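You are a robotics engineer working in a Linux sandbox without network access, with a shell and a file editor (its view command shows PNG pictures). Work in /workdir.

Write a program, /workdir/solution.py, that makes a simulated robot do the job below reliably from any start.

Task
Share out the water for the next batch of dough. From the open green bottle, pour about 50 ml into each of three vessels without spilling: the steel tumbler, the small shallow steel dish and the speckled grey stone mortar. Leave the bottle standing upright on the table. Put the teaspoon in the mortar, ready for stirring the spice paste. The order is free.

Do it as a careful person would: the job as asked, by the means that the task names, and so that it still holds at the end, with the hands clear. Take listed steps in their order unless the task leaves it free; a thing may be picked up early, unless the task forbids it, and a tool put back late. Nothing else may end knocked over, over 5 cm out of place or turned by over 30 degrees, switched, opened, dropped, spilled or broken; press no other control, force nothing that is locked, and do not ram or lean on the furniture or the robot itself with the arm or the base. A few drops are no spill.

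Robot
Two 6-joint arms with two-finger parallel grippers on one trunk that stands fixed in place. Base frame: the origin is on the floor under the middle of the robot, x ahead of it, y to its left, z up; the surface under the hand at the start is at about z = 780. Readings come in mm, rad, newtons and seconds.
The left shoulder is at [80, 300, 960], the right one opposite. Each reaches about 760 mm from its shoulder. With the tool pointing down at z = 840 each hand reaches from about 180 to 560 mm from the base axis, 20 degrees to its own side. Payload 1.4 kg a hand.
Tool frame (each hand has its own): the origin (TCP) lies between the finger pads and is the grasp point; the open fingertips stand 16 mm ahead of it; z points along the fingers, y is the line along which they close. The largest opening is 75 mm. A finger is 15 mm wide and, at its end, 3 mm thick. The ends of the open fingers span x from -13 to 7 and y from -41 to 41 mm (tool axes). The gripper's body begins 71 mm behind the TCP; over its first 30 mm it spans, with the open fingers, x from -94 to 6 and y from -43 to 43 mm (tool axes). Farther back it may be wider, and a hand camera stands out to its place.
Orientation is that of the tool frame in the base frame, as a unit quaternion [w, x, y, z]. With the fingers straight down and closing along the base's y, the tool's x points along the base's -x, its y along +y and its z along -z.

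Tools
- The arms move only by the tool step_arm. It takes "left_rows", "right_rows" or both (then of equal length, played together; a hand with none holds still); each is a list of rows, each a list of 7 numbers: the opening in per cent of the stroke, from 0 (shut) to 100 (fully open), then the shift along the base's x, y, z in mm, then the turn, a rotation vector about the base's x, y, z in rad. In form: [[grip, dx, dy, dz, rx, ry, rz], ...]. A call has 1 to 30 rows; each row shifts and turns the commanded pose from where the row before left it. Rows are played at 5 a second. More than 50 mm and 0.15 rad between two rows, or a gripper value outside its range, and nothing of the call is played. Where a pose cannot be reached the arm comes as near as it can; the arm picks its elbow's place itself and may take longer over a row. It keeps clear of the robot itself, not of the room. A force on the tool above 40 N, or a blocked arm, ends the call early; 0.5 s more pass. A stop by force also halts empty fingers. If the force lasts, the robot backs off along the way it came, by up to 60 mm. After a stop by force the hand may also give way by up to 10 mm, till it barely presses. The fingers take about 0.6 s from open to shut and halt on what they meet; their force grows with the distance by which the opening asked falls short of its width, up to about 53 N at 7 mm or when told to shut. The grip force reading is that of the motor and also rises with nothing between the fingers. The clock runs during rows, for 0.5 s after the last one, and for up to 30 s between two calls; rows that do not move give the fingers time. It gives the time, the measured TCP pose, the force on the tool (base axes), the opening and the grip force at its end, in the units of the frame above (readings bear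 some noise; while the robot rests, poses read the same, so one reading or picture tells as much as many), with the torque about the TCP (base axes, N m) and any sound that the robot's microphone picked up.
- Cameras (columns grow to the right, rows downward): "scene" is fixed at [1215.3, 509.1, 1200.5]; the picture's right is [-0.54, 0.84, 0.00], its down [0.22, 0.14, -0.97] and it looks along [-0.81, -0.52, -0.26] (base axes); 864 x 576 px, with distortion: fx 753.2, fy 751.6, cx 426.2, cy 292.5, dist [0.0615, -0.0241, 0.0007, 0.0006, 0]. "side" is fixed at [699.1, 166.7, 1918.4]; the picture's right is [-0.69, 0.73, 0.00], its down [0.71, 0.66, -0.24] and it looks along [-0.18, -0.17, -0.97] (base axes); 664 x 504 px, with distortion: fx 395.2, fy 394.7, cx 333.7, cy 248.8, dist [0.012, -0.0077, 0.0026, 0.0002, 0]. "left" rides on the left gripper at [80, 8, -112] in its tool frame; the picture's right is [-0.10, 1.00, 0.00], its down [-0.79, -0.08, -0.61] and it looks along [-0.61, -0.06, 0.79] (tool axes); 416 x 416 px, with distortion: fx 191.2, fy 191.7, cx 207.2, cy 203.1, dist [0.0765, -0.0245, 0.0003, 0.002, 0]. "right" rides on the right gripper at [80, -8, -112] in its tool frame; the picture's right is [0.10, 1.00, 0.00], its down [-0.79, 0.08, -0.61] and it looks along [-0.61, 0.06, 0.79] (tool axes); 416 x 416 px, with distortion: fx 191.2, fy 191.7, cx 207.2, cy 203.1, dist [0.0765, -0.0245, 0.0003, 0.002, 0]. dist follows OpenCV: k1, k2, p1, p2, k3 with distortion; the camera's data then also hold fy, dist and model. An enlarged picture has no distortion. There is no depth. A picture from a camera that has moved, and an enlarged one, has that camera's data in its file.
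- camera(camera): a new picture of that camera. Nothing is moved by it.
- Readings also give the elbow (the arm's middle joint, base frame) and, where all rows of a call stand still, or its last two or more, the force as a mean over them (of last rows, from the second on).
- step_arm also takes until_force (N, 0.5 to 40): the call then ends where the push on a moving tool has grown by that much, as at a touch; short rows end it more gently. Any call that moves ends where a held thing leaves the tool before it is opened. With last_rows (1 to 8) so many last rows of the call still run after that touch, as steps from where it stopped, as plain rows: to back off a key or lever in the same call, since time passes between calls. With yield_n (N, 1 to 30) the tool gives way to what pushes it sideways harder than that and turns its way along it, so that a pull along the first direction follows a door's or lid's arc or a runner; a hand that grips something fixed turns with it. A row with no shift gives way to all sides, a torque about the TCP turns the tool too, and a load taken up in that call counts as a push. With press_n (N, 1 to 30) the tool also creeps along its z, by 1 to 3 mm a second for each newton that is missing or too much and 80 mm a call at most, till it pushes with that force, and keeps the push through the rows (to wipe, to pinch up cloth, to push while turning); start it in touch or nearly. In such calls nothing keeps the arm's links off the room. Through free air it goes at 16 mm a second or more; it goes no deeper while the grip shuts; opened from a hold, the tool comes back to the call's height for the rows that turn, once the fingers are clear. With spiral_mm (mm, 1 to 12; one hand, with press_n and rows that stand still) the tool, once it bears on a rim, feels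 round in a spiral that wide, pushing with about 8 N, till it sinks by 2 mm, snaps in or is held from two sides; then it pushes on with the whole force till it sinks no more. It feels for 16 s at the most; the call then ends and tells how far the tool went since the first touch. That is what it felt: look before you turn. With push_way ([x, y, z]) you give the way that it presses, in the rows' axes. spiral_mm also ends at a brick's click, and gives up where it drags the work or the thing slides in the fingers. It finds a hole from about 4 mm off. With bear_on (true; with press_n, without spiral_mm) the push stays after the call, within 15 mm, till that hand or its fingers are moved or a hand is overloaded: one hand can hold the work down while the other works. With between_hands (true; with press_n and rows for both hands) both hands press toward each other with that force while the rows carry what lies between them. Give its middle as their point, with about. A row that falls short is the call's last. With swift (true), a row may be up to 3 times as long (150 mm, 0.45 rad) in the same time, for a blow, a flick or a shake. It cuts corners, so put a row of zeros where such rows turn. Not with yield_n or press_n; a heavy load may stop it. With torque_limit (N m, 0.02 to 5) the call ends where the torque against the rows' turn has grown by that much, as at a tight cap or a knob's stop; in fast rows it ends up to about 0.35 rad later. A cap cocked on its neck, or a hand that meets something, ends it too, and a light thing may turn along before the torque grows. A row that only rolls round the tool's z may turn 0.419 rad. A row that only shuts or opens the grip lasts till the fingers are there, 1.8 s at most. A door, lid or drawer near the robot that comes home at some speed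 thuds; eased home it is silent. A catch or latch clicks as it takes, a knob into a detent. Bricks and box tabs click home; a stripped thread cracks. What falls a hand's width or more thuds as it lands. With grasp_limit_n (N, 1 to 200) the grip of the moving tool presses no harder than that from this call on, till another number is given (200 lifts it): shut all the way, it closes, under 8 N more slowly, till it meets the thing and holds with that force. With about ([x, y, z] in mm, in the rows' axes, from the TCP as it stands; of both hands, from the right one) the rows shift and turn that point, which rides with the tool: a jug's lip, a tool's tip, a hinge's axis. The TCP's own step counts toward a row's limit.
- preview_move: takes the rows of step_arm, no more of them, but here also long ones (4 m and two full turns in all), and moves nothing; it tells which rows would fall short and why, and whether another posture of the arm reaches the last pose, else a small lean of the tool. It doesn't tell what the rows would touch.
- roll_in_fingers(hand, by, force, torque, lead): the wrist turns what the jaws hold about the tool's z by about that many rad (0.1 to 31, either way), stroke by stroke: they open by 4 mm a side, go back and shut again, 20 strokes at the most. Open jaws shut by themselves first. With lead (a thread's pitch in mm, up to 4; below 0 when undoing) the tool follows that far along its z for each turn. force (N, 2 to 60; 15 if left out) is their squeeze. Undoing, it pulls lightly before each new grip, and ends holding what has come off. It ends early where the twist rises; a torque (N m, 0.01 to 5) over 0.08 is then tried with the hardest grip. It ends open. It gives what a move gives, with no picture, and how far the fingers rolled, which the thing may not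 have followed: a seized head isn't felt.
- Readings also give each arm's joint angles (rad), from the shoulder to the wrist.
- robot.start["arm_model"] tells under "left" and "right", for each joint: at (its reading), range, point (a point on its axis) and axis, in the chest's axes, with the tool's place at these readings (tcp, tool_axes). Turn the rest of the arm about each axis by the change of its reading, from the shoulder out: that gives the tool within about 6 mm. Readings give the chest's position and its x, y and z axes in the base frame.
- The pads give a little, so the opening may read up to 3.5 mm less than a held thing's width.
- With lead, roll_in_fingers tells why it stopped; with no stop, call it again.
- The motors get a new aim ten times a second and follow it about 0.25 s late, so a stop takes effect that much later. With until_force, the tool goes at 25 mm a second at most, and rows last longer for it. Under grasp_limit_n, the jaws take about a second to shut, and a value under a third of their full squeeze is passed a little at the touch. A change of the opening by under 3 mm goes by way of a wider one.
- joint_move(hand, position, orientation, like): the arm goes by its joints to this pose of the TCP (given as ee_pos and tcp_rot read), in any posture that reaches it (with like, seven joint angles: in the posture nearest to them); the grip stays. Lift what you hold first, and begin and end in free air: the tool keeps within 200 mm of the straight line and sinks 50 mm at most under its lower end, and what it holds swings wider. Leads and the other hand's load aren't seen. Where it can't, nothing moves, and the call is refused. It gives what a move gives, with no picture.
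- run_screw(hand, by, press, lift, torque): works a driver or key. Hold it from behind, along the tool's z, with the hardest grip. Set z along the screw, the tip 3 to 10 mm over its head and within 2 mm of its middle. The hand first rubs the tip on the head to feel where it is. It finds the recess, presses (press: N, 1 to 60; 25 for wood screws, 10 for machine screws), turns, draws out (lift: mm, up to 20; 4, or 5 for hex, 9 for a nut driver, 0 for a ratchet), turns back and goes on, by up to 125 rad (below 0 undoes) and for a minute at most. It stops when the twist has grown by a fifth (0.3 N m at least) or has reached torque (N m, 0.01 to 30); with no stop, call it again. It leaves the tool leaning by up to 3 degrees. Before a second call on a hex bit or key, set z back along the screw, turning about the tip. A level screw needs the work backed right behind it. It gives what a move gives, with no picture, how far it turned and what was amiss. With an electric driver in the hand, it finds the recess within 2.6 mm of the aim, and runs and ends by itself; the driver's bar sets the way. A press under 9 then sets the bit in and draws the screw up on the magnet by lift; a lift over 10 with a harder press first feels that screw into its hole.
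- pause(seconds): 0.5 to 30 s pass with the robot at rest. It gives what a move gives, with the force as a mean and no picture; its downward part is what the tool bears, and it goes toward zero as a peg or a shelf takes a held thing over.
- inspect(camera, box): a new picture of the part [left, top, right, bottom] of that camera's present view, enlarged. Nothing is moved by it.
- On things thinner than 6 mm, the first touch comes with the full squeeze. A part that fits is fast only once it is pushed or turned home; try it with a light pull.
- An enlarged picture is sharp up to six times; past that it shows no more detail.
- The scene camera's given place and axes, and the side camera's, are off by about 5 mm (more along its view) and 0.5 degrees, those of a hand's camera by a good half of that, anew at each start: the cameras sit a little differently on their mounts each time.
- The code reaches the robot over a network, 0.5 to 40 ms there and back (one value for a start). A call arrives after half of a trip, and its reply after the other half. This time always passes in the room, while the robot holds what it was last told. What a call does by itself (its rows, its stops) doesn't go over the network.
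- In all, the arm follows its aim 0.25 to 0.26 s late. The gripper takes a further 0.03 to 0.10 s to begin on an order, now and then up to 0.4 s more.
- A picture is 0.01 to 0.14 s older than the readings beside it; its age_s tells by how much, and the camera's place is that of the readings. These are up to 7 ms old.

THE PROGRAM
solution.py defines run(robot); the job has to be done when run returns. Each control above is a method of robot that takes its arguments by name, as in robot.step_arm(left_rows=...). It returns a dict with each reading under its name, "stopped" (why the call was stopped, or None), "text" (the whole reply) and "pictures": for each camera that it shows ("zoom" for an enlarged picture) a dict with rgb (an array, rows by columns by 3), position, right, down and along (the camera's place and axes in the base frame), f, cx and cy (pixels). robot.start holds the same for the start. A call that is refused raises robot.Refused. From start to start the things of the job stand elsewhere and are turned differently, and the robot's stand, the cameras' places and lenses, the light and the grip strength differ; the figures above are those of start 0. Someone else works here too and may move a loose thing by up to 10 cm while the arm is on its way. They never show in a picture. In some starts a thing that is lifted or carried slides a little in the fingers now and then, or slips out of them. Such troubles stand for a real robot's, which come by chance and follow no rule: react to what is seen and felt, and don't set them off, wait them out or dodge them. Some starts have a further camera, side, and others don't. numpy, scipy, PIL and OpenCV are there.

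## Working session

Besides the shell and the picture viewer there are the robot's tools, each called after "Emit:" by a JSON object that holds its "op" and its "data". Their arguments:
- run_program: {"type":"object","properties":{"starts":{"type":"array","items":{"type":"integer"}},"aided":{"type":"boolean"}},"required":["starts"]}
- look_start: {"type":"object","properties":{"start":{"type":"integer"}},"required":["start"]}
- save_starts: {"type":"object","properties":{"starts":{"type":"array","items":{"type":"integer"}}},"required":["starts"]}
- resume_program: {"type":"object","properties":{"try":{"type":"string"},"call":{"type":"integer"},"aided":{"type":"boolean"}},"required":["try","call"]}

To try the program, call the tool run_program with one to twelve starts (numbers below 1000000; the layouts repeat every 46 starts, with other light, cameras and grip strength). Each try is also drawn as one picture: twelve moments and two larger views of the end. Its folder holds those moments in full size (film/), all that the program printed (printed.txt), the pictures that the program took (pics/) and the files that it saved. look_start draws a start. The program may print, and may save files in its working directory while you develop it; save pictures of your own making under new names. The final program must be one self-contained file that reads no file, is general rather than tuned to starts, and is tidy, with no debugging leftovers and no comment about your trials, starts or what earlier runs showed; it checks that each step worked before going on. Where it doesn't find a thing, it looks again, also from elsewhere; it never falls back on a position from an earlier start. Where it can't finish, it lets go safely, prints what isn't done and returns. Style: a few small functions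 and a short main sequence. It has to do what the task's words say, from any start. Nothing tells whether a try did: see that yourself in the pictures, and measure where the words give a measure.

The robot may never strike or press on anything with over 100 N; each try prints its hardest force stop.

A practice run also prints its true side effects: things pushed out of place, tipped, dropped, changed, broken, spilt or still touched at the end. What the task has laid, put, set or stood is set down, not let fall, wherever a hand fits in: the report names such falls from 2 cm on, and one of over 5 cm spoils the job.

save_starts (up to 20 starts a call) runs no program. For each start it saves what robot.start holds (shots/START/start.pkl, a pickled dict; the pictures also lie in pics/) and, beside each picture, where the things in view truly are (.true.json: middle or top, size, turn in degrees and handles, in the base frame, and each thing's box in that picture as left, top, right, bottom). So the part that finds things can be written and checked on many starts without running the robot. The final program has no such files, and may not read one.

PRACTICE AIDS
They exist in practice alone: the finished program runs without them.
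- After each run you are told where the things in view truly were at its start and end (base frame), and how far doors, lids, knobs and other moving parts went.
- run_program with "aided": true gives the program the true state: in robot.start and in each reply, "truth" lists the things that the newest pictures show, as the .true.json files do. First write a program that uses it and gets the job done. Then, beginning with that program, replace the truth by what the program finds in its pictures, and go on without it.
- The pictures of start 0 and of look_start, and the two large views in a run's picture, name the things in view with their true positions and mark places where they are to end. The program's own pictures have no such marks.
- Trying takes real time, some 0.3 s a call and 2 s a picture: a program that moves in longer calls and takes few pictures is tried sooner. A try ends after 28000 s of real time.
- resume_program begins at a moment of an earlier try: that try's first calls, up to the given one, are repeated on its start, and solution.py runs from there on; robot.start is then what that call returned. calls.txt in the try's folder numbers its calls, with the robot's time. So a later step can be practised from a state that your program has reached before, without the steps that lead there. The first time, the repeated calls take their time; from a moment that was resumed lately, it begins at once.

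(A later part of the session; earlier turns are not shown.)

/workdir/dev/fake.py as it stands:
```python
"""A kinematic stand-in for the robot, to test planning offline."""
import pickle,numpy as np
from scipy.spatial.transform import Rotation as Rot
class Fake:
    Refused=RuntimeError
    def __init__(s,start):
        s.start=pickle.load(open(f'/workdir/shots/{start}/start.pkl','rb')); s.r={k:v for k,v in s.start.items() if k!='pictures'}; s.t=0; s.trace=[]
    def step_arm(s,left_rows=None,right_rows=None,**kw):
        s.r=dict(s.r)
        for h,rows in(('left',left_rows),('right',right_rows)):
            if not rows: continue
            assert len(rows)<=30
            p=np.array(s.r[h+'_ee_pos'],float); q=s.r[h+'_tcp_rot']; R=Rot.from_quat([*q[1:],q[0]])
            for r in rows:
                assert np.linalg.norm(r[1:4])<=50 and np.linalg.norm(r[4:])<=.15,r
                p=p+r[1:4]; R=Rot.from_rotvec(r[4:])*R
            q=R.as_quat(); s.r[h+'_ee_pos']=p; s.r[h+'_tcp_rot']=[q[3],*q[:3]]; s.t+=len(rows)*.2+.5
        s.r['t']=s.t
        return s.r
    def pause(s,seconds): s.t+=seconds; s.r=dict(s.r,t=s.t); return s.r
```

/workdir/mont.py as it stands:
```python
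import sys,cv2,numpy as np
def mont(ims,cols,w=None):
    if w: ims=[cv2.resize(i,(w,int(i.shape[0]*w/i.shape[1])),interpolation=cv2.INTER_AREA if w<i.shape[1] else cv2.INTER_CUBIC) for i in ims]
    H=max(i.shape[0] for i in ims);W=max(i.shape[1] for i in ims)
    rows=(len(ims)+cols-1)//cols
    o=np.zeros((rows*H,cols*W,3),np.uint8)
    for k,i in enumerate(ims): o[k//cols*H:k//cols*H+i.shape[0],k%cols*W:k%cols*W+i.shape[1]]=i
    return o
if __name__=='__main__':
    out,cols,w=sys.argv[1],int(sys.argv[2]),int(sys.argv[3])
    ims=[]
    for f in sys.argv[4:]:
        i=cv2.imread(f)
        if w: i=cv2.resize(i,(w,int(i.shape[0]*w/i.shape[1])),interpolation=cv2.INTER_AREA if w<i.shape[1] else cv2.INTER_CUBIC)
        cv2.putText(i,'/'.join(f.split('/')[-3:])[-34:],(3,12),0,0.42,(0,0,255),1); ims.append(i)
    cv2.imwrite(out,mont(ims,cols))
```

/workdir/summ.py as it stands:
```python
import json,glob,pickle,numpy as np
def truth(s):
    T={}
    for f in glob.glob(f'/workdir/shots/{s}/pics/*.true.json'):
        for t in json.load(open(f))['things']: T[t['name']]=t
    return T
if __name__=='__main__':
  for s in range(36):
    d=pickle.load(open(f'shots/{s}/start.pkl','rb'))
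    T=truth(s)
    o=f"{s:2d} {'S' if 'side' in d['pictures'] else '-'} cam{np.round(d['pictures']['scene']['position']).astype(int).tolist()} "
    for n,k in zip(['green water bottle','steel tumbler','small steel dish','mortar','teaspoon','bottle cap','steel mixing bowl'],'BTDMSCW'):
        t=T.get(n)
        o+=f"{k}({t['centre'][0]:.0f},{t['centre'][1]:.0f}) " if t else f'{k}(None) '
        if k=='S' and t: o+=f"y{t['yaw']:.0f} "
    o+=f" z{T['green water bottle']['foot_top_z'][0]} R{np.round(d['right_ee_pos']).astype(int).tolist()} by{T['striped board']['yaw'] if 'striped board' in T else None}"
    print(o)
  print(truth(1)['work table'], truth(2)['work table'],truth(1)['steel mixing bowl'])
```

View /workdir/runs/022_start56/film.png

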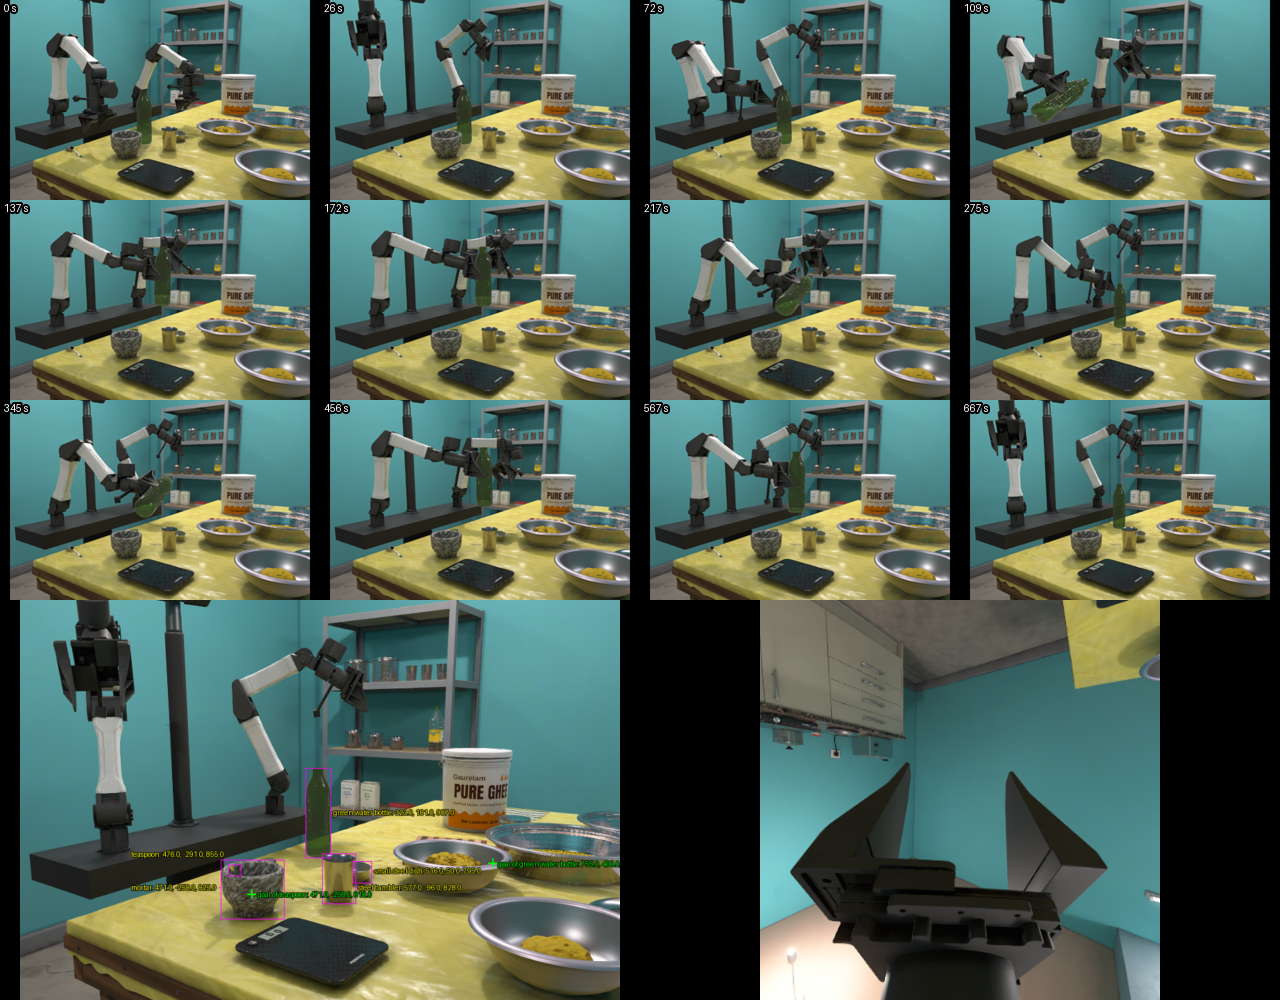

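Emit:
{"op": "run_program", "data": {"starts": [54,57,60,61,62,66,67,69,70,73,74,75], "aided": true}}

```text
start 54: the program ran to its end; ended at 612 s after 400 calls; force stops 0; side effects: none; picture: runs/023_start54/film.png
truly, at the start (base frame, mm): green water bottle middle [540.0, -167.0, 907.0], turned -121.0 degrees; steel tumbler middle [690.0, -169.0, 828.0], turned 72.0 degrees; small steel dish middle [451.0, 96.0, 795.0], turned 76.0 degrees; mortar middle [458.0, -346.0, 825.0], turned -10.0 degrees; work table top [805.0, 350.0, 780.0], turned -90.0 degrees; teaspoon middle [294.0, -181.0, 787.0], turned 138.0 degrees; bottle cap middle [330.0, -40.0, 789.0], turned -90.0 degrees; striped board middle [672.0, 359.0, 788.0], turned -73.0 degrees; dough strand middle [710.0, 355.0, 798.0]; kitchen scale tare button middle [654.0, -455.0, 799.0], slid to -0.0 (shut 0.0, open 2.0); dough scrap middle [726.0, 84.0, 794.0]; dough lump middle [780.0, 138.0, 812.0]; steel mixing bowl middle [785.0, 98.0, 821.0], turned -90.0 degrees
truly, at the end (base frame, mm): green water bottle middle [552.0, -22.0, 907.0], turned -121.0 degrees; steel tumbler middle [690.0, -169.0, 828.0], turned 72.0 degrees; small steel dish middle [451.0, 96.0, 795.0], turned 76.0 degrees; mortar middle [458.0, -346.0, 825.0], turned -10.0 degrees; work table top [805.0, 350.0, 780.0], turned -90.0 degrees; teaspoon middle [469.0, -377.0, 855.0], turned 104.0 degrees
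truly, parts that move: kitchen scale tare button slides from 0 (shut) to 2 (open) mm: -0 at the start, -0 to -0 on the way, -0 at the end
612 real 2008 p c Lr 182 m 163 m 142 m 130 t 99 t 88 t 85 t 80 d 47 d 30 Sr in=True

start 57: the program ran to its end; ended at 586 s after 404 calls; force stops 0; side effects: none; picture: runs/023_start57/film.png
truly, at the start (base frame, mm): green water bottle middle [411.0, -15.0, 907.0], turned 88.0 degrees; steel tumbler middle [601.0, -225.0, 828.0], turned -133.0 degrees; small steel dish middle [524.0, 70.0, 795.0], turned -85.0 degrees; mortar middle [412.0, -445.0, 825.0], turned 18.0 degrees; work table top [805.0, 350.0, 780.0], turned -90.0 degrees; teaspoon middle [324.0, -229.0, 787.0], turned 88.0 degrees; bottle cap middle [330.0, -40.0, 789.0], turned -90.0 degrees; striped board middle [672.0, 359.0, 788.0], turned -73.0 degrees; kitchen scale tare button middle [654.0, -455.0, 799.0], slid to -0.0 (shut 0.0, open 2.0); hanging ring middle [622.0, 513.0, 785.0], turned to -0.4 degrees (shut -1.0, open 100.0); dough strand middle [710.0, 355.0, 798.0]; kitchen scale middle [740.0, -400.0, 789.0], turned -90.0 degrees; dough scrap middle [726.0, 84.0, 794.0]; dough lump middle [780.0, 138.0, 812.0]; steel mixing bowl middle [785.0, 98.0, 821.0], turned -90.0 degrees
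truly, at the end (base frame, mm): green water bottle middle [366.0, 157.0, 907.0], turned 109.0 degrees; steel tumbler middle [601.0, -225.0, 828.0], turned -133.0 degrees; small steel dish middle [524.0, 70.0, 795.0], turned -85.0 degrees; mortar middle [412.0, -445.0, 825.0], turned 18.0 degrees; work table top [805.0, 350.0, 780.0], turned -90.0 degrees; teaspoon middle [440.0, -431.0, 854.0], turned -148.0 degrees
truly, parts that move: kitchen scale tare button slides from 0 (shut) to 2 (open) mm: -0 at the start, -0 to -0 on the way, -0 at the end; hanging ring turns from -1 (shut) to 100 (open) degrees: -0.4 at the start, -0.4 to -0.4 on the way, -0.4 at the end
519 spoon: the right arm was stopped (stopped in row 6 (right hand): the held thing left the tool; the commanded pose is now the measured one)
586 real 1860 p c Lr 179 m 147 m 134 m 128 t 101 t 82 dx Lr d 48 d 30 Sr in=True

start 60: the program ran to its end; ended at 748 s after 509 calls; force stops 0; side effects: none; picture: runs/023_start60/film.png
truly, at the start (base frame, mm): green water bottle middle [452.0, -117.0, 907.0], turned 10.0 degrees; steel tumbler middle [563.0, -189.0, 828.0], turned 24.0 degrees; small steel dish middle [412.0, 140.0, 795.0], turned -74.0 degrees; mortar middle [534.0, -422.0, 825.0], turned -113.0 degrees; work table top [805.0, 350.0, 780.0], turned -90.0 degrees; teaspoon middle [294.0, -398.0, 787.0], turned 127.0 degrees; bottle cap middle [330.0, -40.0, 789.0], turned -90.0 degrees; striped board middle [672.0, 359.0, 788.0], turned -73.0 degrees; kitchen scale tare button middle [654.0, -455.0, 799.0], slid to -0.0 (shut 0.0, open 2.0); dough strand middle [710.0, 355.0, 798.0]; kitchen scale middle [740.0, -400.0, 789.0], turned -90.0 degrees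; dough scrap middle [726.0, 84.0, 794.0]; dough lump middle [780.0, 138.0, 812.0]; steel mixing bowl middle [785.0, 98.0, 821.0], turned -90.0 degrees
truly, at the end (base frame, mm): green water bottle middle [542.0, -18.0, 907.0], turned 30.0 degrees; steel tumbler middle [563.0, -189.0, 828.0], turned 24.0 degrees; small steel dish middle [412.0, 140.0, 795.0], turned -74.0 degrees; mortar middle [534.0, -422.0, 825.0], turned -113.0 degrees; work table top [805.0, 350.0, 780.0], turned -90.0 degrees; teaspoon middle [570.0, -422.0, 857.0], turned -177.0 degrees
truly, parts that move: kitchen scale tare button slides from 0 (shut) to 2 (open) mm: -0 at the start, -0 to -0 on the way, -0 at the end
572 spoon: the spoon has been moved
606 spoon: the right arm was stopped (stopped in row 1 (right hand): the held thing left the tool; the commanded pose is now the measured one)
677 spoon: the spoon is not in the fingers
748 real 2059 p c Lr 184 m 164 mx Lr m 137 t 111 t 93 t 85 d 49 Lr d 36 Sr in=False p c Sr in=True

start 61: the program ran to its end; ended at 551 s after 355 calls; force stops 0; side effects: none; picture: runs/023_start61/film.png
truly, at the start (base frame, mm): green water bottle middle [472.0, -185.0, 907.0], turned -147.0 degrees; steel tumbler middle [717.0, -163.0, 828.0], turned -139.0 degrees; small steel dish middle [529.0, -22.0, 795.0], turned -43.0 degrees; mortar middle [432.0, -421.0, 825.0], turned -171.0 degrees; work table top [805.0, 300.0, 780.0], turned -90.0 degrees; teaspoon middle [332.0, -263.0, 787.0], turned -177.0 degrees; bottle cap middle [330.0, -90.0, 789.0], turned -90.0 degrees; striped board middle [672.0, 309.0, 788.0], turned -73.0 degrees; dough strand middle [710.0, 305.0, 798.0]; kitchen scale tare button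 middle [654.0, -505.0, 799.0], slid to -0.0 (shut 0.0, open 2.0); kitchen scale middle [740.0, -450.0, 789.0], turned -90.0 degrees; dough scrap middle [726.0, 34.0, 794.0]; dough lump middle [780.0, 88.0, 812.0]; dough ring middle [824.0, 369.0, 786.0]; dough ring middle [828.0, 344.0, 786.0]; dough ring middle [822.0, 393.0, 786.0]
truly, at the end (base frame, mm): green water bottle middle [397.0, 85.0, 907.0], turned -90.0 degrees; steel tumbler middle [717.0, -163.0, 828.0], turned -139.0 degrees; small steel dish middle [529.0, -22.0, 795.0], turned -43.0 degrees; mortar middle [432.0, -421.0, 825.0], turned -171.0 degrees; work table top [805.0, 300.0, 780.0], turned -90.0 degrees; teaspoon middle [445.0, -452.0, 855.0], turned 120.0 degrees; pail lid middle [600.0, 720.0, 1048.0], turned -90.0 degrees
truly, parts that move: kitchen scale tare button slides from 0 (shut) to 2 (open) mm: -0 at the start, -0 to -0 on the way, -0 at the end
551 real 1858 p c Lr 182 m 159 m 142 m 131 t 102 t 89 t 81 d 52 d 34 Sr in=True

start 62: the program ran to its end; ended at 581 s after 406 calls; force stops 0; side effects: none; picture: runs/023_start62/film.png
truly, at the start (base frame, mm): green water bottle middle [438.0, -232.0, 907.0], turned 162.0 degrees; steel tumbler middle [541.0, -223.0, 828.0], turned 108.0 degrees; small steel dish middle [483.0, -46.0, 795.0], turned 20.0 degrees; mortar middle [495.0, -399.0, 825.0], turned 162.0 degrees; work table top [805.0, 300.0, 780.0], turned -90.0 degrees; teaspoon middle [286.0, -308.0, 787.0], turned -129.0 degrees; striped board middle [672.0, 309.0, 788.0], turned -73.0 degrees; hanging ring middle [622.0, 463.0, 785.0], turned to -0.4 degrees (shut -1.0, open 100.0); kitchen scale tare button middle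 [654.0, -505.0, 799.0], slid to -0.0 (shut 0.0, open 2.0); dough strand middle [710.0, 305.0, 798.0]; bottle cap middle [330.0, -90.0, 789.0], turned -90.0 degrees; kitchen scale middle [740.0, -450.0, 789.0], turned -90.0 degrees; dough scrap middle [726.0, 34.0, 794.0]; dough lump middle [780.0, 88.0, 812.0]; dough ring middle [824.0, 369.0, 786.0]; dough ring middle [828.0, 344.0, 786.0]
truly, at the end (base frame, mm): green water bottle middle [462.0, 114.0, 907.0], turned -141.0 degrees; steel tumbler middle [541.0, -223.0, 828.0], turned 108.0 degrees; small steel dish middle [483.0, -46.0, 795.0], turned 20.0 degrees; mortar middle [495.0, -399.0, 825.0], turned 162.0 degrees; work table top [805.0, 300.0, 780.0], turned -90.0 degrees; teaspoon middle [503.0, -436.0, 858.0], turned 104.0 degrees; pail lid middle [600.0, 720.0, 1048.0], turned -90.0 degrees
truly, parts that move: hanging ring turns from -1 (shut) to 100 (open) degrees: -0.4 at the start, -0.4 to -0.4 on the way, -0.4 at the end; kitchen scale tare button slides from 0 (shut) to 2 (open) mm: -0 at the start, -0 to -0 on the way, -0 at the end
581 real 1884 p c Lr 184 m 170 m 149 m 134 t 105 Lr t 100 t 87 d 54 d 39 Sr in=True

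start 66: the program ran to its end; ended at 540 s after 362 calls; force stops 0; side effects: none; picture: runs/023_start66/film.png
truly, at the start (base frame, mm): green water bottle middle [441.0, -129.0, 907.0], turned 173.0 degrees; steel tumbler middle [673.0, -151.0, 828.0], turned 63.0 degrees; small steel dish middle [527.0, 15.0, 795.0], turned 128.0 degrees; mortar middle [459.0, -533.0, 825.0], turned -151.0 degrees; work table top [805.0, 300.0, 780.0], turned -90.0 degrees; teaspoon middle [468.0, -388.0, 787.0], turned 176.0 degrees; bottle cap middle [330.0, -90.0, 789.0], turned -90.0 degrees; striped board middle [672.0, 309.0, 788.0], turned -73.0 degrees; hanging ring middle [622.0, 463.0, 785.0], turned to -0.4 degrees (shut -1.0, open 100.0); dough strand middle [710.0, 305.0, 798.0]; kitchen scale tare button middle [654.0, -505.0, 799.0], slid to -0.0 (shut 0.0, open 2.0); kitchen scale middle [740.0, -450.0, 789.0], turned -90.0 degrees; dough scrap middle [726.0, 34.0, 794.0]; dough lump middle [780.0, 88.0, 812.0]; dough ring middle [824.0, 369.0, 786.0]; dough ring middle [828.0, 344.0, 786.0]
truly, at the end (base frame, mm): green water bottle middle [370.0, 65.0, 907.0], turned -177.0 degrees; steel tumbler middle [673.0, -151.0, 828.0], turned 63.0 degrees; small steel dish middle [527.0, 15.0, 795.0], turned 128.0 degrees; mortar middle [459.0, -533.0, 825.0], turned -151.0 degrees; work table top [805.0, 300.0, 780.0], turned -90.0 degrees; teaspoon middle [486.0, -503.0, 859.0], turned -132.0 degrees; pail lid middle [600.0, 720.0, 1048.0], turned -90.0 degrees
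truly, parts that move: hanging ring turns from -1 (shut) to 100 (open) degrees: -0.4 at the start, -0.4 to -0.4 on the way, -0.4 at the end; kitchen scale tare button slides from 0 (shut) to 2 (open) mm: -0 at the start, -0 to -0 on the way, -0 at the end
540 real 1843 p c Lr 183 m 162 m 140 m 132 t 101 t 87 t 80 d 44 d 28 Sr in=True

start 67: the program ran to its end; ended at 1948 s after 1051 calls; force stops 0; side effects: none; picture: runs/023_start67/film.png
truly, at the start (base frame, mm): green water bottle middle [366.0, -75.0, 907.0], turned -56.0 degrees; steel tumbler middle [567.0, -199.0, 828.0], turned -120.0 degrees; small steel dish middle [512.0, -42.0, 795.0], turned 47.0 degrees; mortar middle [363.0, -482.0, 825.0], turned 140.0 degrees; work table top [755.0, 350.0, 780.0], turned -90.0 degrees; teaspoon middle [403.0, -331.0, 787.0], turned 164.0 degrees; striped board middle [622.0, 359.0, 788.0], turned -73.0 degrees; kitchen scale tare button middle [604.0, -455.0, 799.0], slid to -0.0 (shut 0.0, open 2.0); dough strand middle [660.0, 355.0, 798.0]; hanging ring middle [572.0, 513.0, 785.0], turned to -0.4 degrees (shut -1.0, open 100.0); bottle cap middle [280.0, -40.0, 789.0], turned -90.0 degrees; kitchen scale middle [690.0, -400.0, 789.0], turned -90.0 degrees; dough scrap middle [676.0, 84.0, 794.0]; dough lump middle [730.0, 138.0, 812.0]; steel mixing bowl middle [735.0, 98.0, 821.0], turned -90.0 degrees; dough ring middle [778.0, 394.0, 786.0]
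truly, at the end (base frame, mm): green water bottle middle [470.0, 129.0, 907.0], turned -80.0 degrees; steel tumbler middle [567.0, -199.0, 828.0], turned -120.0 degrees; small steel dish middle [512.0, -42.0, 795.0], turned 47.0 degrees; mortar middle [363.0, -482.0, 825.0], turned 140.0 degrees; work table top [755.0, 350.0, 780.0], turned -90.0 degrees; teaspoon middle [383.0, -449.0, 858.0], turned -119.0 degrees; pail lid middle [550.0, 770.0, 1048.0], turned -90.0 degrees
truly, parts that move: kitchen scale tare button slides from 0 (shut) to 2 (open) mm: -0 at the start, -0 to -0 on the way, -0 at the end; hanging ring turns from -1 (shut) to 100 (open) degrees: -0.4 at the start, -0.4 to -0.4 on the way, -0.4 at the end
544 spoon: the spoon is not to be seen in the mortar
679 spoon: cannot find the spoon
810 spoon: cannot find the spoon
976 spoon: cannot find the spoon
1171 spoon: cannot find the spoon
1304 spoon: cannot find the spoon
1450 spoon: cannot find the spoon
1632 spoon: cannot find the spoon
1776 spoon: cannot find the spoon
1941 spoon: cannot find the spoon
1941 Not done: spoon
1948 real 3710 p c Lr 182 m 156 m 140 m 130 t 100 t 86 t 80 d 45 d 30 Sr in=False in=False p c p c p c p p c p c p c p c p c in=False p c p c p c p p p c p c p c p c in=False p c p c p c p c p p c p c p c p c in=False p c p c p c p p c p c p c p c p c in=False p c p c p c p p p c p c p c p c in=False p c p c p c p p c p c p c p c p c in=False p c p c p c p p p c p c p c p c in=False p c p c p c p p c p c p c p c p c in=False p c p c p c p c p p c p c p c p c

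start 69: the program ran to its end; ended at 778 s after 546 calls; force stops 0; side effects: none; picture: runs/023_start69/film.png
truly, at the start (base frame, mm): green water bottle middle [297.0, -139.0, 907.0], turned 29.0 degrees; steel tumbler middle [696.0, -178.0, 828.0], turned -156.0 degrees; small steel dish middle [391.0, 138.0, 795.0], turned -11.0 degrees; mortar middle [452.0, -314.0, 825.0], turned -57.0 degrees; work table top [805.0, 350.0, 780.0], turned -90.0 degrees; teaspoon middle [309.0, -311.0, 787.0], turned 77.0 degrees; bottle cap middle [330.0, -40.0, 789.0], turned -90.0 degrees; striped board middle [672.0, 359.0, 788.0], turned -73.0 degrees; hanging ring middle [622.0, 513.0, 785.0], turned to -0.4 degrees (shut -1.0, open 100.0); dough strand middle [710.0, 355.0, 798.0]; kitchen scale tare button middle [654.0, -455.0, 799.0], slid to -0.0 (shut 0.0, open 2.0); dough scrap middle [726.0, 84.0, 794.0]; dough lump middle [780.0, 138.0, 812.0]; steel mixing bowl middle [785.0, 98.0, 821.0], turned -90.0 degrees
truly, at the end (base frame, mm): green water bottle middle [500.0, -43.0, 907.0], turned 56.0 degrees; steel tumbler middle [696.0, -178.0, 828.0], turned -156.0 degrees; small steel dish middle [391.0, 138.0, 795.0], turned -11.0 degrees; mortar middle [452.0, -314.0, 825.0], turned -57.0 degrees; work table top [805.0, 350.0, 780.0], turned -90.0 degrees; teaspoon middle [457.0, -350.0, 856.0], turned 87.0 degrees
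truly, parts that move: hanging ring turns from -1 (shut) to 100 (open) degrees: -0.4 at the start, -0.4 to -0.4 on the way, -0.4 at the end; kitchen scale tare button slides from 0 (shut) to 2 (open) mm: -0 at the start, -0 to -0 on the way, -0 at the end
712 spoon: the right arm was stopped (stopped in row 6 (right hand): the held thing left the tool; the commanded pose is now the measured one)
778 real 2157 p c LrN Lr 181 m 158 m 142 Lr m 132 t 105 t 89 t 83 Lr d 56 d 38 d 27 Sr in=True

start 70: the program ran to its end; ended at 566 s after 395 calls; force stops 0; side effects: none; picture: runs/023_start70/film.png
truly, at the start (base frame, mm): green water bottle middle [284.0, -183.0, 907.0], turned 47.0 degrees; steel tumbler middle [509.0, -155.0, 828.0], turned -7.0 degrees; small steel dish middle [441.0, 37.0, 795.0], turned 23.0 degrees; mortar middle [516.0, -371.0, 825.0], turned 73.0 degrees; work table top [805.0, 350.0, 780.0], turned -90.0 degrees; teaspoon middle [318.0, -372.0, 787.0], turned 46.0 degrees; bottle cap middle [330.0, -40.0, 789.0], turned -90.0 degrees; striped board middle [672.0, 359.0, 788.0], turned -73.0 degrees; kitchen scale tare button middle [654.0, -455.0, 799.0], slid to -0.0 (shut 0.0, open 2.0); hanging ring middle [622.0, 513.0, 785.0], turned to -0.4 degrees (shut -1.0, open 100.0); dough strand middle [710.0, 355.0, 798.0]; kitchen scale middle [740.0, -400.0, 789.0], turned -90.0 degrees; dough scrap middle [726.0, 84.0, 794.0]; dough lump middle [780.0, 138.0, 812.0]; steel mixing bowl middle [785.0, 98.0, 821.0], turned -90.0 degrees
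truly, at the end (base frame, mm): green water bottle middle [596.0, -41.0, 907.0], turned 78.0 degrees; steel tumbler middle [509.0, -155.0, 828.0], turned -7.0 degrees; small steel dish middle [441.0, 37.0, 795.0], turned 23.0 degrees; mortar middle [516.0, -371.0, 825.0], turned 73.0 degrees; work table top [805.0, 350.0, 780.0], turned -90.0 degrees; teaspoon middle [528.0, -405.0, 857.0], turned 103.0 degrees
truly, parts that move: kitchen scale tare button slides from 0 (shut) to 2 (open) mm: -0 at the start, -0 to -0 on the way, -0 at the end; hanging ring turns from -1 (shut) to 100 (open) degrees: -0.4 at the start, -0.4 to -0.4 on the way, -0.4 at the end
566 real 1806 p c LrN Lr 181 m 152 m 133 t 109 t 93 t 85 d 53 d 15 Sr in=True

start 73: the program ran to its end; ended at 572 s after 388 calls; force stops 0; side effects: none; picture: runs/023_start73/film.png
truly, at the start (base frame, mm): green water bottle middle [427.0, -229.0, 907.0], turned -165.0 degrees; steel tumbler middle [607.0, -109.0, 828.0], turned 169.0 degrees; small steel dish middle [458.0, 97.0, 795.0], turned 33.0 degrees; mortar middle [407.0, -483.0, 825.0], turned 154.0 degrees; work table top [805.0, 350.0, 780.0], turned -90.0 degrees; teaspoon middle [311.0, -234.0, 787.0], turned -74.0 degrees; kitchen scale tare button middle [654.0, -455.0, 799.0], slid to -0.0 (shut 0.0, open 2.0); kitchen scale middle [740.0, -400.0, 789.0], turned -90.0 degrees; striped board middle [672.0, 359.0, 788.0], turned -73.0 degrees; bottle cap middle [330.0, -40.0, 789.0], turned -90.0 degrees; hanging ring middle [622.0, 513.0, 785.0], turned to -0.4 degrees (shut -1.0, open 100.0); dough strand middle [710.0, 355.0, 798.0]; dough scrap middle [726.0, 84.0, 794.0]; dough lump middle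 [780.0, 138.0, 812.0]; steel mixing bowl middle [785.0, 98.0, 821.0], turned -90.0 degrees
truly, at the end (base frame, mm): green water bottle middle [354.0, 230.0, 907.0], turned -65.0 degrees; steel tumbler middle [607.0, -109.0, 828.0], turned 169.0 degrees; small steel dish middle [458.0, 97.0, 795.0], turned 33.0 degrees; mortar middle [407.0, -483.0, 825.0], turned 154.0 degrees; work table top [805.0, 350.0, 780.0], turned -90.0 degrees; teaspoon middle [426.0, -454.0, 856.0], turned -118.0 degrees
truly, parts that move: kitchen scale tare button slides from 0 (shut) to 2 (open) mm: -0 at the start, -0 to -0 on the way, -0 at the end; hanging ring turns from -1 (shut) to 100 (open) degrees: -0.4 at the start, -0.4 to -0.4 on the way, -0.4 at the end
572 real 1900 p c Lr 185 m 166 m 149 m 136 t 115 t 98 t 89 d 64 d 45 d 38 Sr in=True

start 74: the program ran to its end; ended at 1962 s after 1147 calls; force stops 0; side effects: teaspoon was dropped, not set down; teaspoon was let fall 9 cm into its place; picture: runs/023_start74/film.png
truly, at the start (base frame, mm): green water bottle middle [279.0, -174.0, 907.0], turned 11.0 degrees; steel tumbler middle [507.0, -128.0, 828.0], turned 85.0 degrees; small steel dish middle [396.0, 82.0, 795.0], turned 162.0 degrees; mortar middle [397.0, -471.0, 825.0], turned 155.0 degrees; work table top [805.0, 350.0, 780.0], turned -90.0 degrees; teaspoon middle [311.0, -330.0, 787.0], turned -15.0 degrees; bottle cap middle [330.0, -40.0, 789.0], turned -90.0 degrees; striped board middle [672.0, 359.0, 788.0], turned -73.0 degrees; kitchen scale tare button middle [654.0, -455.0, 799.0], slid to -0.0 (shut 0.0, open 2.0); dough strand middle [710.0, 355.0, 798.0]; kitchen scale middle [740.0, -400.0, 789.0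], turned -90.0 degrees; dough scrap middle [726.0, 84.0, 794.0]; dough lump middle [780.0, 138.0, 812.0]; steel mixing bowl middle [785.0, 98.0, 821.0], turned -90.0 degrees
truly, at the end (base frame, mm): green water bottle middle [644.0, -182.0, 907.0], turned 36.0 degrees; steel tumbler middle [507.0, -128.0, 828.0], turned 85.0 degrees; small steel dish middle [396.0, 82.0, 795.0], turned 162.0 degrees; mortar middle [397.0, -471.0, 825.0], turned 155.0 degrees; work table top [805.0, 350.0, 780.0], turned -90.0 degrees; teaspoon middle [237.0, -316.0, 774.0], turned 7.0 degrees
truly, parts that move: kitchen scale tare button slides from 0 (shut) to 2 (open) mm: -0 at the start, -0 to -0 on the way, -0 at the end; hanging ring turns from -1 (shut) to 100 (open) degrees: -0.4 at the start, -0.4 to -0.4 on the way, -0.4 at the end
89 mortar: the right arm was stopped (stopped in row 6 (right hand): the held thing left the tool; the commanded pose is now the measured one)
107 mortar: the bottle has been moved
652 spoon: the right arm was stopped (stopped in row 1 (right hand): the held thing left the tool; the commanded pose is now the measured one)
773 spoon: cannot find the spoon
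908 spoon: cannot find the spoon
1052 spoon: cannot find the spoon
1247 spoon: cannot find the spoon
1381 spoon: cannot find the spoon
1516 spoon: cannot find the spoon
1701 spoon: cannot find the spoon
1830 spoon: cannot find the spoon
1955 spoon: cannot find the spoon
1955 Not done: spoon
1962 real 3673 p c LrN Lr 180 m 152 m 140 m 133 t 110 t 93 t 84 Lr d 53 d 35 Sr in=False p c p c p c p c p p c p c p c p c in=False p c p c p c p c p p c p c p c p c in=False p c p c p c p c p c p c p c p c p c in=False p c p c p c p c p p c p c p c p c in=False p c p c p c p c p p c p c p c p c in=False p c p p c p c p p c p c p c p c in=False p c p p c p c p p c p c p c p c in=False p c p p c p c p p c p c p c p c in=False p c p c p c p c p p c p c p c p c

start 75: the program ran to its end; ended at 558 s after 371 calls; force stops 0; side effects: none; picture: runs/023_start75/film.png
truly, at the start (base frame, mm): green water bottle middle [400.0, -210.0, 907.0], turned -82.0 degrees; steel tumbler middle [724.0, -174.0, 828.0], turned 20.0 degrees; small steel dish middle [421.0, 166.0, 795.0], turned -140.0 degrees; mortar middle [477.0, -446.0, 825.0], turned 111.0 degrees; work table top [805.0, 350.0, 780.0], turned -90.0 degrees; teaspoon middle [286.0, -393.0, 787.0], turned -77.0 degrees; kitchen scale tare button middle [654.0, -455.0, 799.0], slid to -0.0 (shut 0.0, open 2.0); kitchen scale middle [740.0, -400.0, 789.0], turned -90.0 degrees; striped board middle [672.0, 359.0, 788.0], turned -73.0 degrees; bottle cap middle [330.0, -40.0, 789.0], turned -90.0 degrees; dough strand middle [710.0, 355.0, 798.0]; dough scrap middle [726.0, 84.0, 794.0]; dough lump middle [780.0, 138.0, 812.0]; steel mixing bowl middle [785.0, 98.0, 821.0], turned -90.0 degrees
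truly, at the end (base frame, mm): green water bottle middle [580.0, -114.0, 907.0], turned -44.0 degrees; steel tumbler middle [724.0, -174.0, 828.0], turned 20.0 degrees; small steel dish middle [421.0, 166.0, 795.0], turned -140.0 degrees; mortar middle [477.0, -446.0, 825.0], turned 111.0 degrees; work table top [805.0, 350.0, 780.0], turned -90.0 degrees; teaspoon middle [510.0, -426.0, 858.0], turned -149.0 degrees
truly, parts that move: kitchen scale tare button slides from 0 (shut) to 2 (open) mm: -0 at the start, -0 to -0 on the way, -0 at the end
558 real 1833 p c Lr 185 m 157 m 143 m 132 t 102 t 86 d 72 d 45 d 36 Sr in=True
```

```bash
cd /workdir; echo == 70; grep -E "TIP dish|GAUGE|level" runs/023_start70/log.txt | tail -12 | cut -c1-300; echo == 74; awk '$1>=600 && $1<=700' runs/023_start74/log.txt | cut -c1-220; grep -n "" runs/023_start74/calls.txt | awk -F'[ :]' '{print}' | sed -n '440,480p' | cut -c1-260
```

```text
== 70
361   level left 22.75
361 GAUGE 84.6 eq tilt 95.42 call 260
401 TIP dish right goal 48.6 lead 1.10 spin 75 head -40 h 48 from 84.6 model 47.3 course [0.0, 0.9, 1.9, 2.7, 3.5, 4.2, 5.0, 5.7, 6.6] [94.33, 95.17, 96.17, 96.52, 96.53, 97.16, 98.01, 98.0, 98.38] call 287
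408   level None 15.75
408   level left 14.75
408 GAUGE 52.9 eq tilt 97.66 call 295
452 TIP dish right goal 37.5 lead 0.60 spin 75 head -40 h 48 from 52.9 model 35.3 course [0.0, 1.0, 1.9, 2.7, 3.4, 4.1, 4.9] [97.4, 98.26, 99.29, 99.82, 100.33, 100.31, 100.76] call 320
461   level None 9.5
461   level left 6.0
470   level None 11.5
470   level left 5.0
470 GAUGE 14.9 eq tilt 107.37 call 335
== 74
609   settle r [ 632.7 -185.8 1026.7] err(tool) [ 0.2 -1.9 -1.8] [ 0.7 -0.2  0.1] bias [ 0.  -0.1 -0.8 -1.2 -0.   0.3]
609   slid by [ 0.2 -2.2] -0.2 score [256. 273.]
609   slid by [-6.6 -0.5] 3.0 score [186. 224.]
609   slid by [-69.6  -4.4] 1.9 score [154. 236.]
609 grip bottle [ 628.6 -186.4 1037.6] tilt 0.14 slide [ 4.2 -0.8] 1.7 true [634.0, -187.0, 1037.0] yaw 35.0 tilt 1 z [909.0, 1165.0] | 
614   settle r [ 637.1 -184.   922.5] err(tool) [-1.4 -0.9  0.8] [-0.1 -0.4  0. ] bias [-0.   0.4 -0.5 -1.4 -0.5  0.2]
614   slid by [ 0.2 -0.1] -0.7 score [258. 263.]
614   slid by [-32.2  -0.2] 0.9 score [185. 238.]
614   slid by [-16.6   5.2] 5.0 score [132. 190.]
614 grip bottle [ 633.6 -184.6  934.9] tilt 0.86 slide [ 2.6 -0.1] 1.3 true [639.0, -183.0, 933.0] yaw 36.0 tilt 1 z [805.0, 1061.0] | 
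620   jaws r 100 75.0 [ 637.5 -182.4  896.6] err(tool) [-0.8 -0.5 -0.1] [ 0.2  0.  -0. ] bias [0. 0. 0. 0. 0. 0.] call 443
622 examine 1.6 bottle [ 635.7 -182.2  906.8] tilt 0.0 votes 1.69 true [644.0, -182.0, 907.0] yaw 36.0 tilt 0 z [780.0, 1034.0] off [-0.1  0.3  0.   6.1  1.6 -1.3]
634   settle r [ 258.2 -321.8  873.5] err(tool) [ 2.3 -1.9  1.4] [ 0.6 -0.3 -0.1] bias [0. 0. 0. 0. 0. 0.]
634 examine 4.7 spoon [ 300.7 -328.6  787. ] tilt 0.0 yaw -16 votes 1.55 true [311.0, -330.0, 787.0] yaw -15.0 tilt 0 z [780.0, 794.0] off [-0.1  0.2  0.   6.1  1.4 -1.3]
638   settle r [ 265.2 -319.   849. ] err(tool) [ 0.3 -0.5  0.4] [ 0.3 -0.1  0.1] bias [ 0.2  0.5 -0.1  0.2 -0.2  0.4]
638 examine 0.5 spoon [ 300.9 -328.4  787. ] tilt 0.0 yaw -16 votes 1.55 true [311.0, -330.0, 787.0] yaw -15.0 tilt 0 z [780.0, 794.0] off [-0.2  0.2  0.   6.1  1.3 -1.2]
642   jaws r 40.0 30.2 [ 264.9 -317.3  849.4] err(tool) [0.9 1.  0.3] [0.  0.  0.2] bias [ 0.2  0.5 -0.1  0.2 -0.2  0.4] call 455
643   settle r [ 266.4 -317.2  809.4] err(tool) [ 0.2  1.5 -1.1] [-0.1 -0.   0.3] bias [ 0.2  0.5 -0.1  0.2 -0.2  0.4]
644     z 799.4 lag 0.1 push 2.1
645     z 795.1 lag 1.8 push 3.6
646     z 794.7 lag 4.4 push 5.7
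646     z 794.4 lag 7.1 push 7.7
648   jaws r 0 7.2 [ 266.6 -316.5  794.2] err(tool) [ 1.6  2.3 -6.7] [-0.2  0.2  0.3] bias [ 0.2  0.5 -0.1  0.2 -0.2  0.4] call 461
650 lift_spoon right 15
652 PRINT spoon: the right arm was stopped (stopped in row 1 (right hand): the held thing left the tool; the commanded pose is now the measured one)
654   jaws r 100 74.9 [ 264.4 -315.6  881. ] err(tool) [-0.  -0.3  0.2] [-0.  0. -0.] bias [ 0.2  0.5 -0.1  0.2 -0.2  0.4] call 465
658   jaws r 100 74.9 [ 290.1 -320.2  997.1] err(tool) [-12.8   2.9   9.2] [-0.1 -1.6 -0.2] bias [ 0.2  0.5 -0.1  0.2 -0.2  0.4] call 467
660   jaws l 100 75.0 [ 300.8  460.4 1188.2] err(tool) [ 0.   0.1 -0.1] [ 0. -0. -0.] bias [0. 0. 0. 0. 0. 0.] call 469
661   jaws l 100 75.0 [ 300.8  460.4 1188.2] err(tool) [ 0.   0.1 -0.1] [ 0. -0. -0.] bias [0. 0. 0. 0. 0. 0.] call 470
687 in mortar False true [237.0, -316.0, 774.0] yaw 7.0 tilt 18 z [746.0, 803.0] true [397.0, -471.0, 825.0] yaw 155.0 tilt 0 z [780.0, 870.0]
693   look_down [ 346.2 -341.   780. ] 160 votes before 1.5457652552372478
696   look_down [ 314.  -294.8  787.8] 70 votes before 0.08465763080303351
700   look_down [ 340. -350.  780.] 160 votes before 0.13054925089507244
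440:440 617.1 s step_arm
441:441 618.2 s step_arm
442:442 619.0 s step_arm
443:443 620.1 s step_arm
444:444 622.4 s step_arm
445:445 622.4 s inspect
446:446 623.2 s inspect
447:447 633.8 s step_arm
448:448 634.5 s step_arm
449:449 634.5 s inspect
450:450 635.3 s inspect
451:451 637.0 s step_arm
452:452 637.7 s step_arm
453:453 637.7 s inspect
454:454 638.5 s inspect
455:455 641.8 s step_arm
456:456 642.9 s step_arm
457:457 643.8 s step_arm
458:458 644.8 s step_arm
459:459 645.5 s step_arm
460:460 646.2 s step_arm
461:461 648.1 s step_arm
462:462 649.9 s step_arm
463:463 651.9 s step_arm
464:464 652.9 s pause
465:465 654.4 s step_arm
466:466 656.5 s step_arm
467:467 657.6 s step_arm
468:468 658.6 s pause
469:469 659.8 s step_arm
470:470 660.9 s step_arm
471:471 660.9 s inspect
472:472 661.8 s inspect
473:473 667.4 s step_arm
474:474 672.2 s step_arm
475:475 672.2 s inspect
476:476 673.0 s inspect
477:477 682.0 s step_arm
478:478 686.6 s step_arm
479:479 686.6 s inspect
480:480 687.4 s inspect
```

View /workdir/runs/023_start74/film.png

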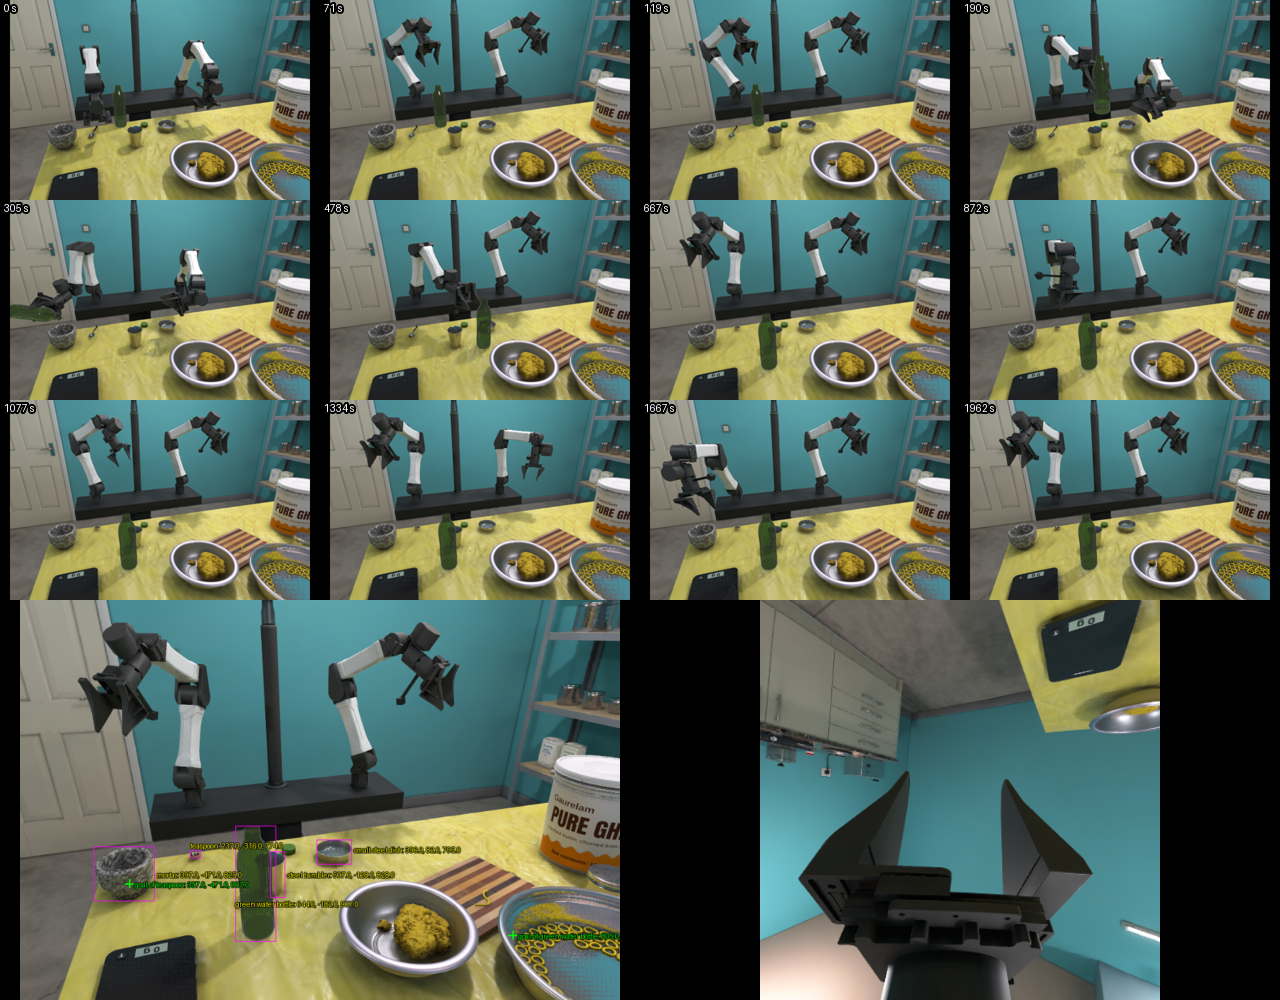

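```bash
cd /workdir; cat dev/t_show.py; sed -n 1,60p dev/lib.py; awk '$1>=500 && $1<=580' runs/023_start67/log.txt | cut -c1-200 | tail -12; awk '$1>=80 && $1<=110' runs/023_start74/log.txt | cut -c1-200
```

```text
from lib import *
run,t0,t1=sys.argv[1],float(sys.argv[2]),float(sys.argv[3]); T=make_things(); ims=[]
for r in load_rec(run):
    if t0<=r['t']<=t1:
        v=rec_view(r); ts=[]
        for n,p in r['things'].items():
            held=[(tool@(b if n=='bottle' else s)) for tool,b,s in r['tools'].values() if n in('bottle','spoon') and (b if n=='bottle' else s) is not None]
            if held or p is not None: t=copy(T[n]); t.pose=held[0] if held else p; ts.append(t)
        im=draw(v,(v.rgb*(0.6+0.4*v.clear[...,None])).astype(np.uint8),ts); k=480/max(im.shape[:2]); im=cv2.resize(im,None,fx=k,fy=k,interpolation=cv2.INTER_AREA)
        im=np.pad(im,((0,480-im.shape[0]),(0,480-im.shape[1]),(0,0))); cv2.putText(im,f"{r['t']:.0f} {r['name']} {r['by'][-2]}",(5,15),0,.5,(255,255,255)); ims.append(im)
ims+=[ims[0]*0]*(-len(ims)%3)
cv2.imwrite('/workdir/v/'+(sys.argv[4] if len(sys.argv)>4 else 'm')+'.png',np.vstack([np.hstack(ims[k:k+3]) for k in range(0,len(ims),3)]))
import os; os.environ['OPENBLAS_NUM_THREADS']='1'; os.environ.setdefault('MALLOC_TRIM_THRESHOLD_','1000000000')
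import sys,glob,pickle,time; sys.path.insert(0,'/workdir/dev'); sys.path.insert(0,'/workdir')
import ctypes; ctypes.CDLL('libc.so.6').mallopt(-1,2**30); ctypes.CDLL('libc.so.6').mallopt(-3,2**25)
from mont import mont
from summ import truth
for f in sorted(glob.glob('/workdir/src/[a-'+os.environ.get('UPTO','z')+']_*.py')): exec(compile(open(f).read(),f,'exec'))
np.set_printoptions(precision=2,suppress=True,linewidth=200)
NAMES={'bottle':'green water bottle','tumbler':'steel tumbler','dish':'small steel dish','mortar':'mortar','spoon':'teaspoon'}
def true_poses(s):
    T=truth(s); return {k:shift(*T[n]['centre'][:2],TABLE)@(turn('z',T[n]['yaw'])@shift(47) if k=='spoon' else np.eye(4)) for k,n in NAMES.items()}
def draw(v,rgb,things,k=1):
    im=cv2.resize(rgb[...,::-1],None,fx=k,fy=k,interpolation=cv2.INTER_CUBIC)
    for t in things:
        _,px,nr,sh=t.outline(v,t.pose)
        for q in px[sh]:
            if np.abs(q).max()<5000: cv2.circle(im,tuple(np.rint((q+.5)*k-.5).astype(int).tolist()),1,(0,0,255),-1)
    return im
from fake import Fake
def load_rec(folder):
    R=pickle.load(open(f'/workdir/runs/{folder}/rec.pkl','rb')); files=sorted(glob.glob(f'/workdir/runs/{folder}/pics/*_zoom.png'),key=lambda f:int(os.path.basename(f).split('_')[0]))
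    for r in R: r['file']=files[r['n']] if r['n']<len(files) else None
    return R
def rec_view(r,pixel=None):
    rgb=cv2.imread(r['file'])[...,::-1].copy(); p=r['pose'].copy()
    v=View({**r['pic'],'rgb':rgb},r['tint'],pixel or r['pixel'],lambda:p,r['name']!='scene'); v.rgb=rgb
    v.clear=np.unpackbits(r['clear'])[:v.clear.size].reshape(v.clear.shape).astype(np.float32)
    return v
508   slid by [0.6 3.5] 3.6 score [105. 127.]
512   settle r [ 386.6 -427.6  995.5] err(tool) [-1.  -0.7 -1. ] [ 0.1 -0.1 -0.3] bias [-0.1  0.6 -0.6  0.1 -0.4 -0.2]
514   settle r [ 386.6 -428.2  926.6] err(tool) [-1.8 -1.5 -1.5] [ 0.2 -0.1 -0.2] bias [-0.1  0.6 -0.6  0.1 -0.4 -0.2]
515     z 897.9 lag 0.7 push 2.0
517   jaws r 40.0 30.6 [ 386.2 -426.2  895.6] err(tool) [1.5 2.9 0.3] [0.1 0.  0.4] bias [0. 0. 0. 0. 0. 0.] call 357
520   jaws r 100 75.2 [ 383.6 -424.9  991.3] err(tool) [ 2.1  4.3 -1.1] [ 0.  -0.1  0.9] bias [0. 0. 0. 0. 0. 0.] call 359
544 in mortar False true [383.0, -449.0, 858.0] yaw -119.0 tilt 52 z [798.0, 918.0] true [363.0, -482.0, 825.0] yaw 140.0 tilt 0 z [780.0, 870.0]
544 PRINT spoon: the spoon is not to be seen in the mortar
552   jaws r 100 75.2 [ 329.3 -518.5 1023.2] err(tool) [ 3.8  2.5 -1.7] [ 0.7 -0.3  0.1] bias [0. 0. 0. 0. 0. 0.] call 372
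556   jaws r 100 75.2 [ 393.2 -636.5 1061. ] err(tool) [ -75.4 -104.8  105.1] [ 11.3 -16.2  -7.9] bias [0. 0. 0. 0. 0. 0.] call 374
558   jaws l 100 75.2 [ 298.3  464.5 1195.3] err(tool) [ 1.  -1.3  0.1] [ 0.6 -0.2  0.2] bias [0. 0. 0. 0. 0. 0.] call 376
559   jaws l 100 75.2 [ 298.3  464.5 1195.3] err(tool) [ 1.  -1.3  0.1] [ 0.6 -0.2  0.2] bias [0. 0. 0. 0. 0. 0.] call 377
82   settle r [ 242.8 -181.  1045.3] err(tool) [0.9 0.1 0.8] [ 0.2  0.1 -0.1] bias [ 0.3  0.   0.5 -0.6  0.4  0.1]
83   settle r [ 254.8 -177.1 1034. ] err(tool) [ 1.5 -0.3  1.8] [ 0.3  0.2 -0.1] bias [-0.   0.4  0.3 -0.6 -0.1 -0.4]
84   settle r [ 267.  -173.8 1025.8] err(tool) [-0.4 -1.3  0.7] [-0.  -0.   0.1] bias [-0.   0.4  0.3 -0.6 -0.1 -0.4]
87   jaws r 0 32.3 [ 267.9 -172.  1025.4] err(tool) [-1.  -0.   2.1] [-0.3 -0.1 -0.2] bias [-0.   0.4  0.3 -0.6 -0.1 -0.4] call 48
89 PRINT mortar: the right arm was stopped (stopped in row 6 (right hand): the held thing left the tool; the commanded pose is now the measured one)
90     waited 0.51
94   jaws r 100 75.1 [ 271.9 -166.8 1120.5] err(tool) [-0.3  1.6  2.9] [-0.1  0.3 -0.3] bias [-0.   0.4  0.3 -0.6 -0.1 -0.4] call 53
97   jaws r 100 75.1 [ 229.6 -174.9 1260.2] err(tool) [-18.4   8.8   8.5] [-1.3 -4.   1.2] bias [-0.   0.4  0.3 -0.6 -0.1 -0.4] call 55
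98   jaws r 100 75.1 [ 229.6 -174.9 1260.2] err(tool) [-18.4   8.8   8.5] [-1.4 -4.   1.1] bias [-0.   0.4  0.3 -0.6 -0.1 -0.4] call 56
101   jaws l 100 75.0 [ 291.   465.2 1191.4] err(tool) [-0.1 -0.  -0. ] [ 0.1 -0.1 -0.1] bias [0. 0. 0. 0. 0. 0.] call 58
102   jaws l 100 75.0 [ 291.   465.2 1191.4] err(tool) [-0.1 -0.  -0. ] [ 0.1 -0.1 -0.1] bias [0. 0. 0. 0. 0. 0.] call 59
107   settle r [ 218.6 -186.1 1152. ] err(tool) [1.2 3.  2. ] [ 0.   0.2 -0.5] bias [-0.   0.4  0.3 -0.6 -0.1 -0.4]
107 examine 28.9 bottle [ 250.2 -183.9  906.8] tilt 0.0 votes 1.19 true [261.0, -186.0, 907.0] yaw 15.0 tilt 0 z [780.0, 1034.0] off [-0.   0.3  0.5  5.8  1.7 -0.8]
107 PRINT mortar: the bottle has been moved
110   jaws r 100 75.1 [ 218.7 -186.3 1151.5] err(tool) [1.4 3.  2.1] [ 0.   0.2 -0.5] bias [-0.   0.4  0.3 -0.6 -0.1 -0.4] call 65
```

```bash
cd /workdir; python3 dev/t_show.py 023_start67 519 575
```

```text
(no output)
```

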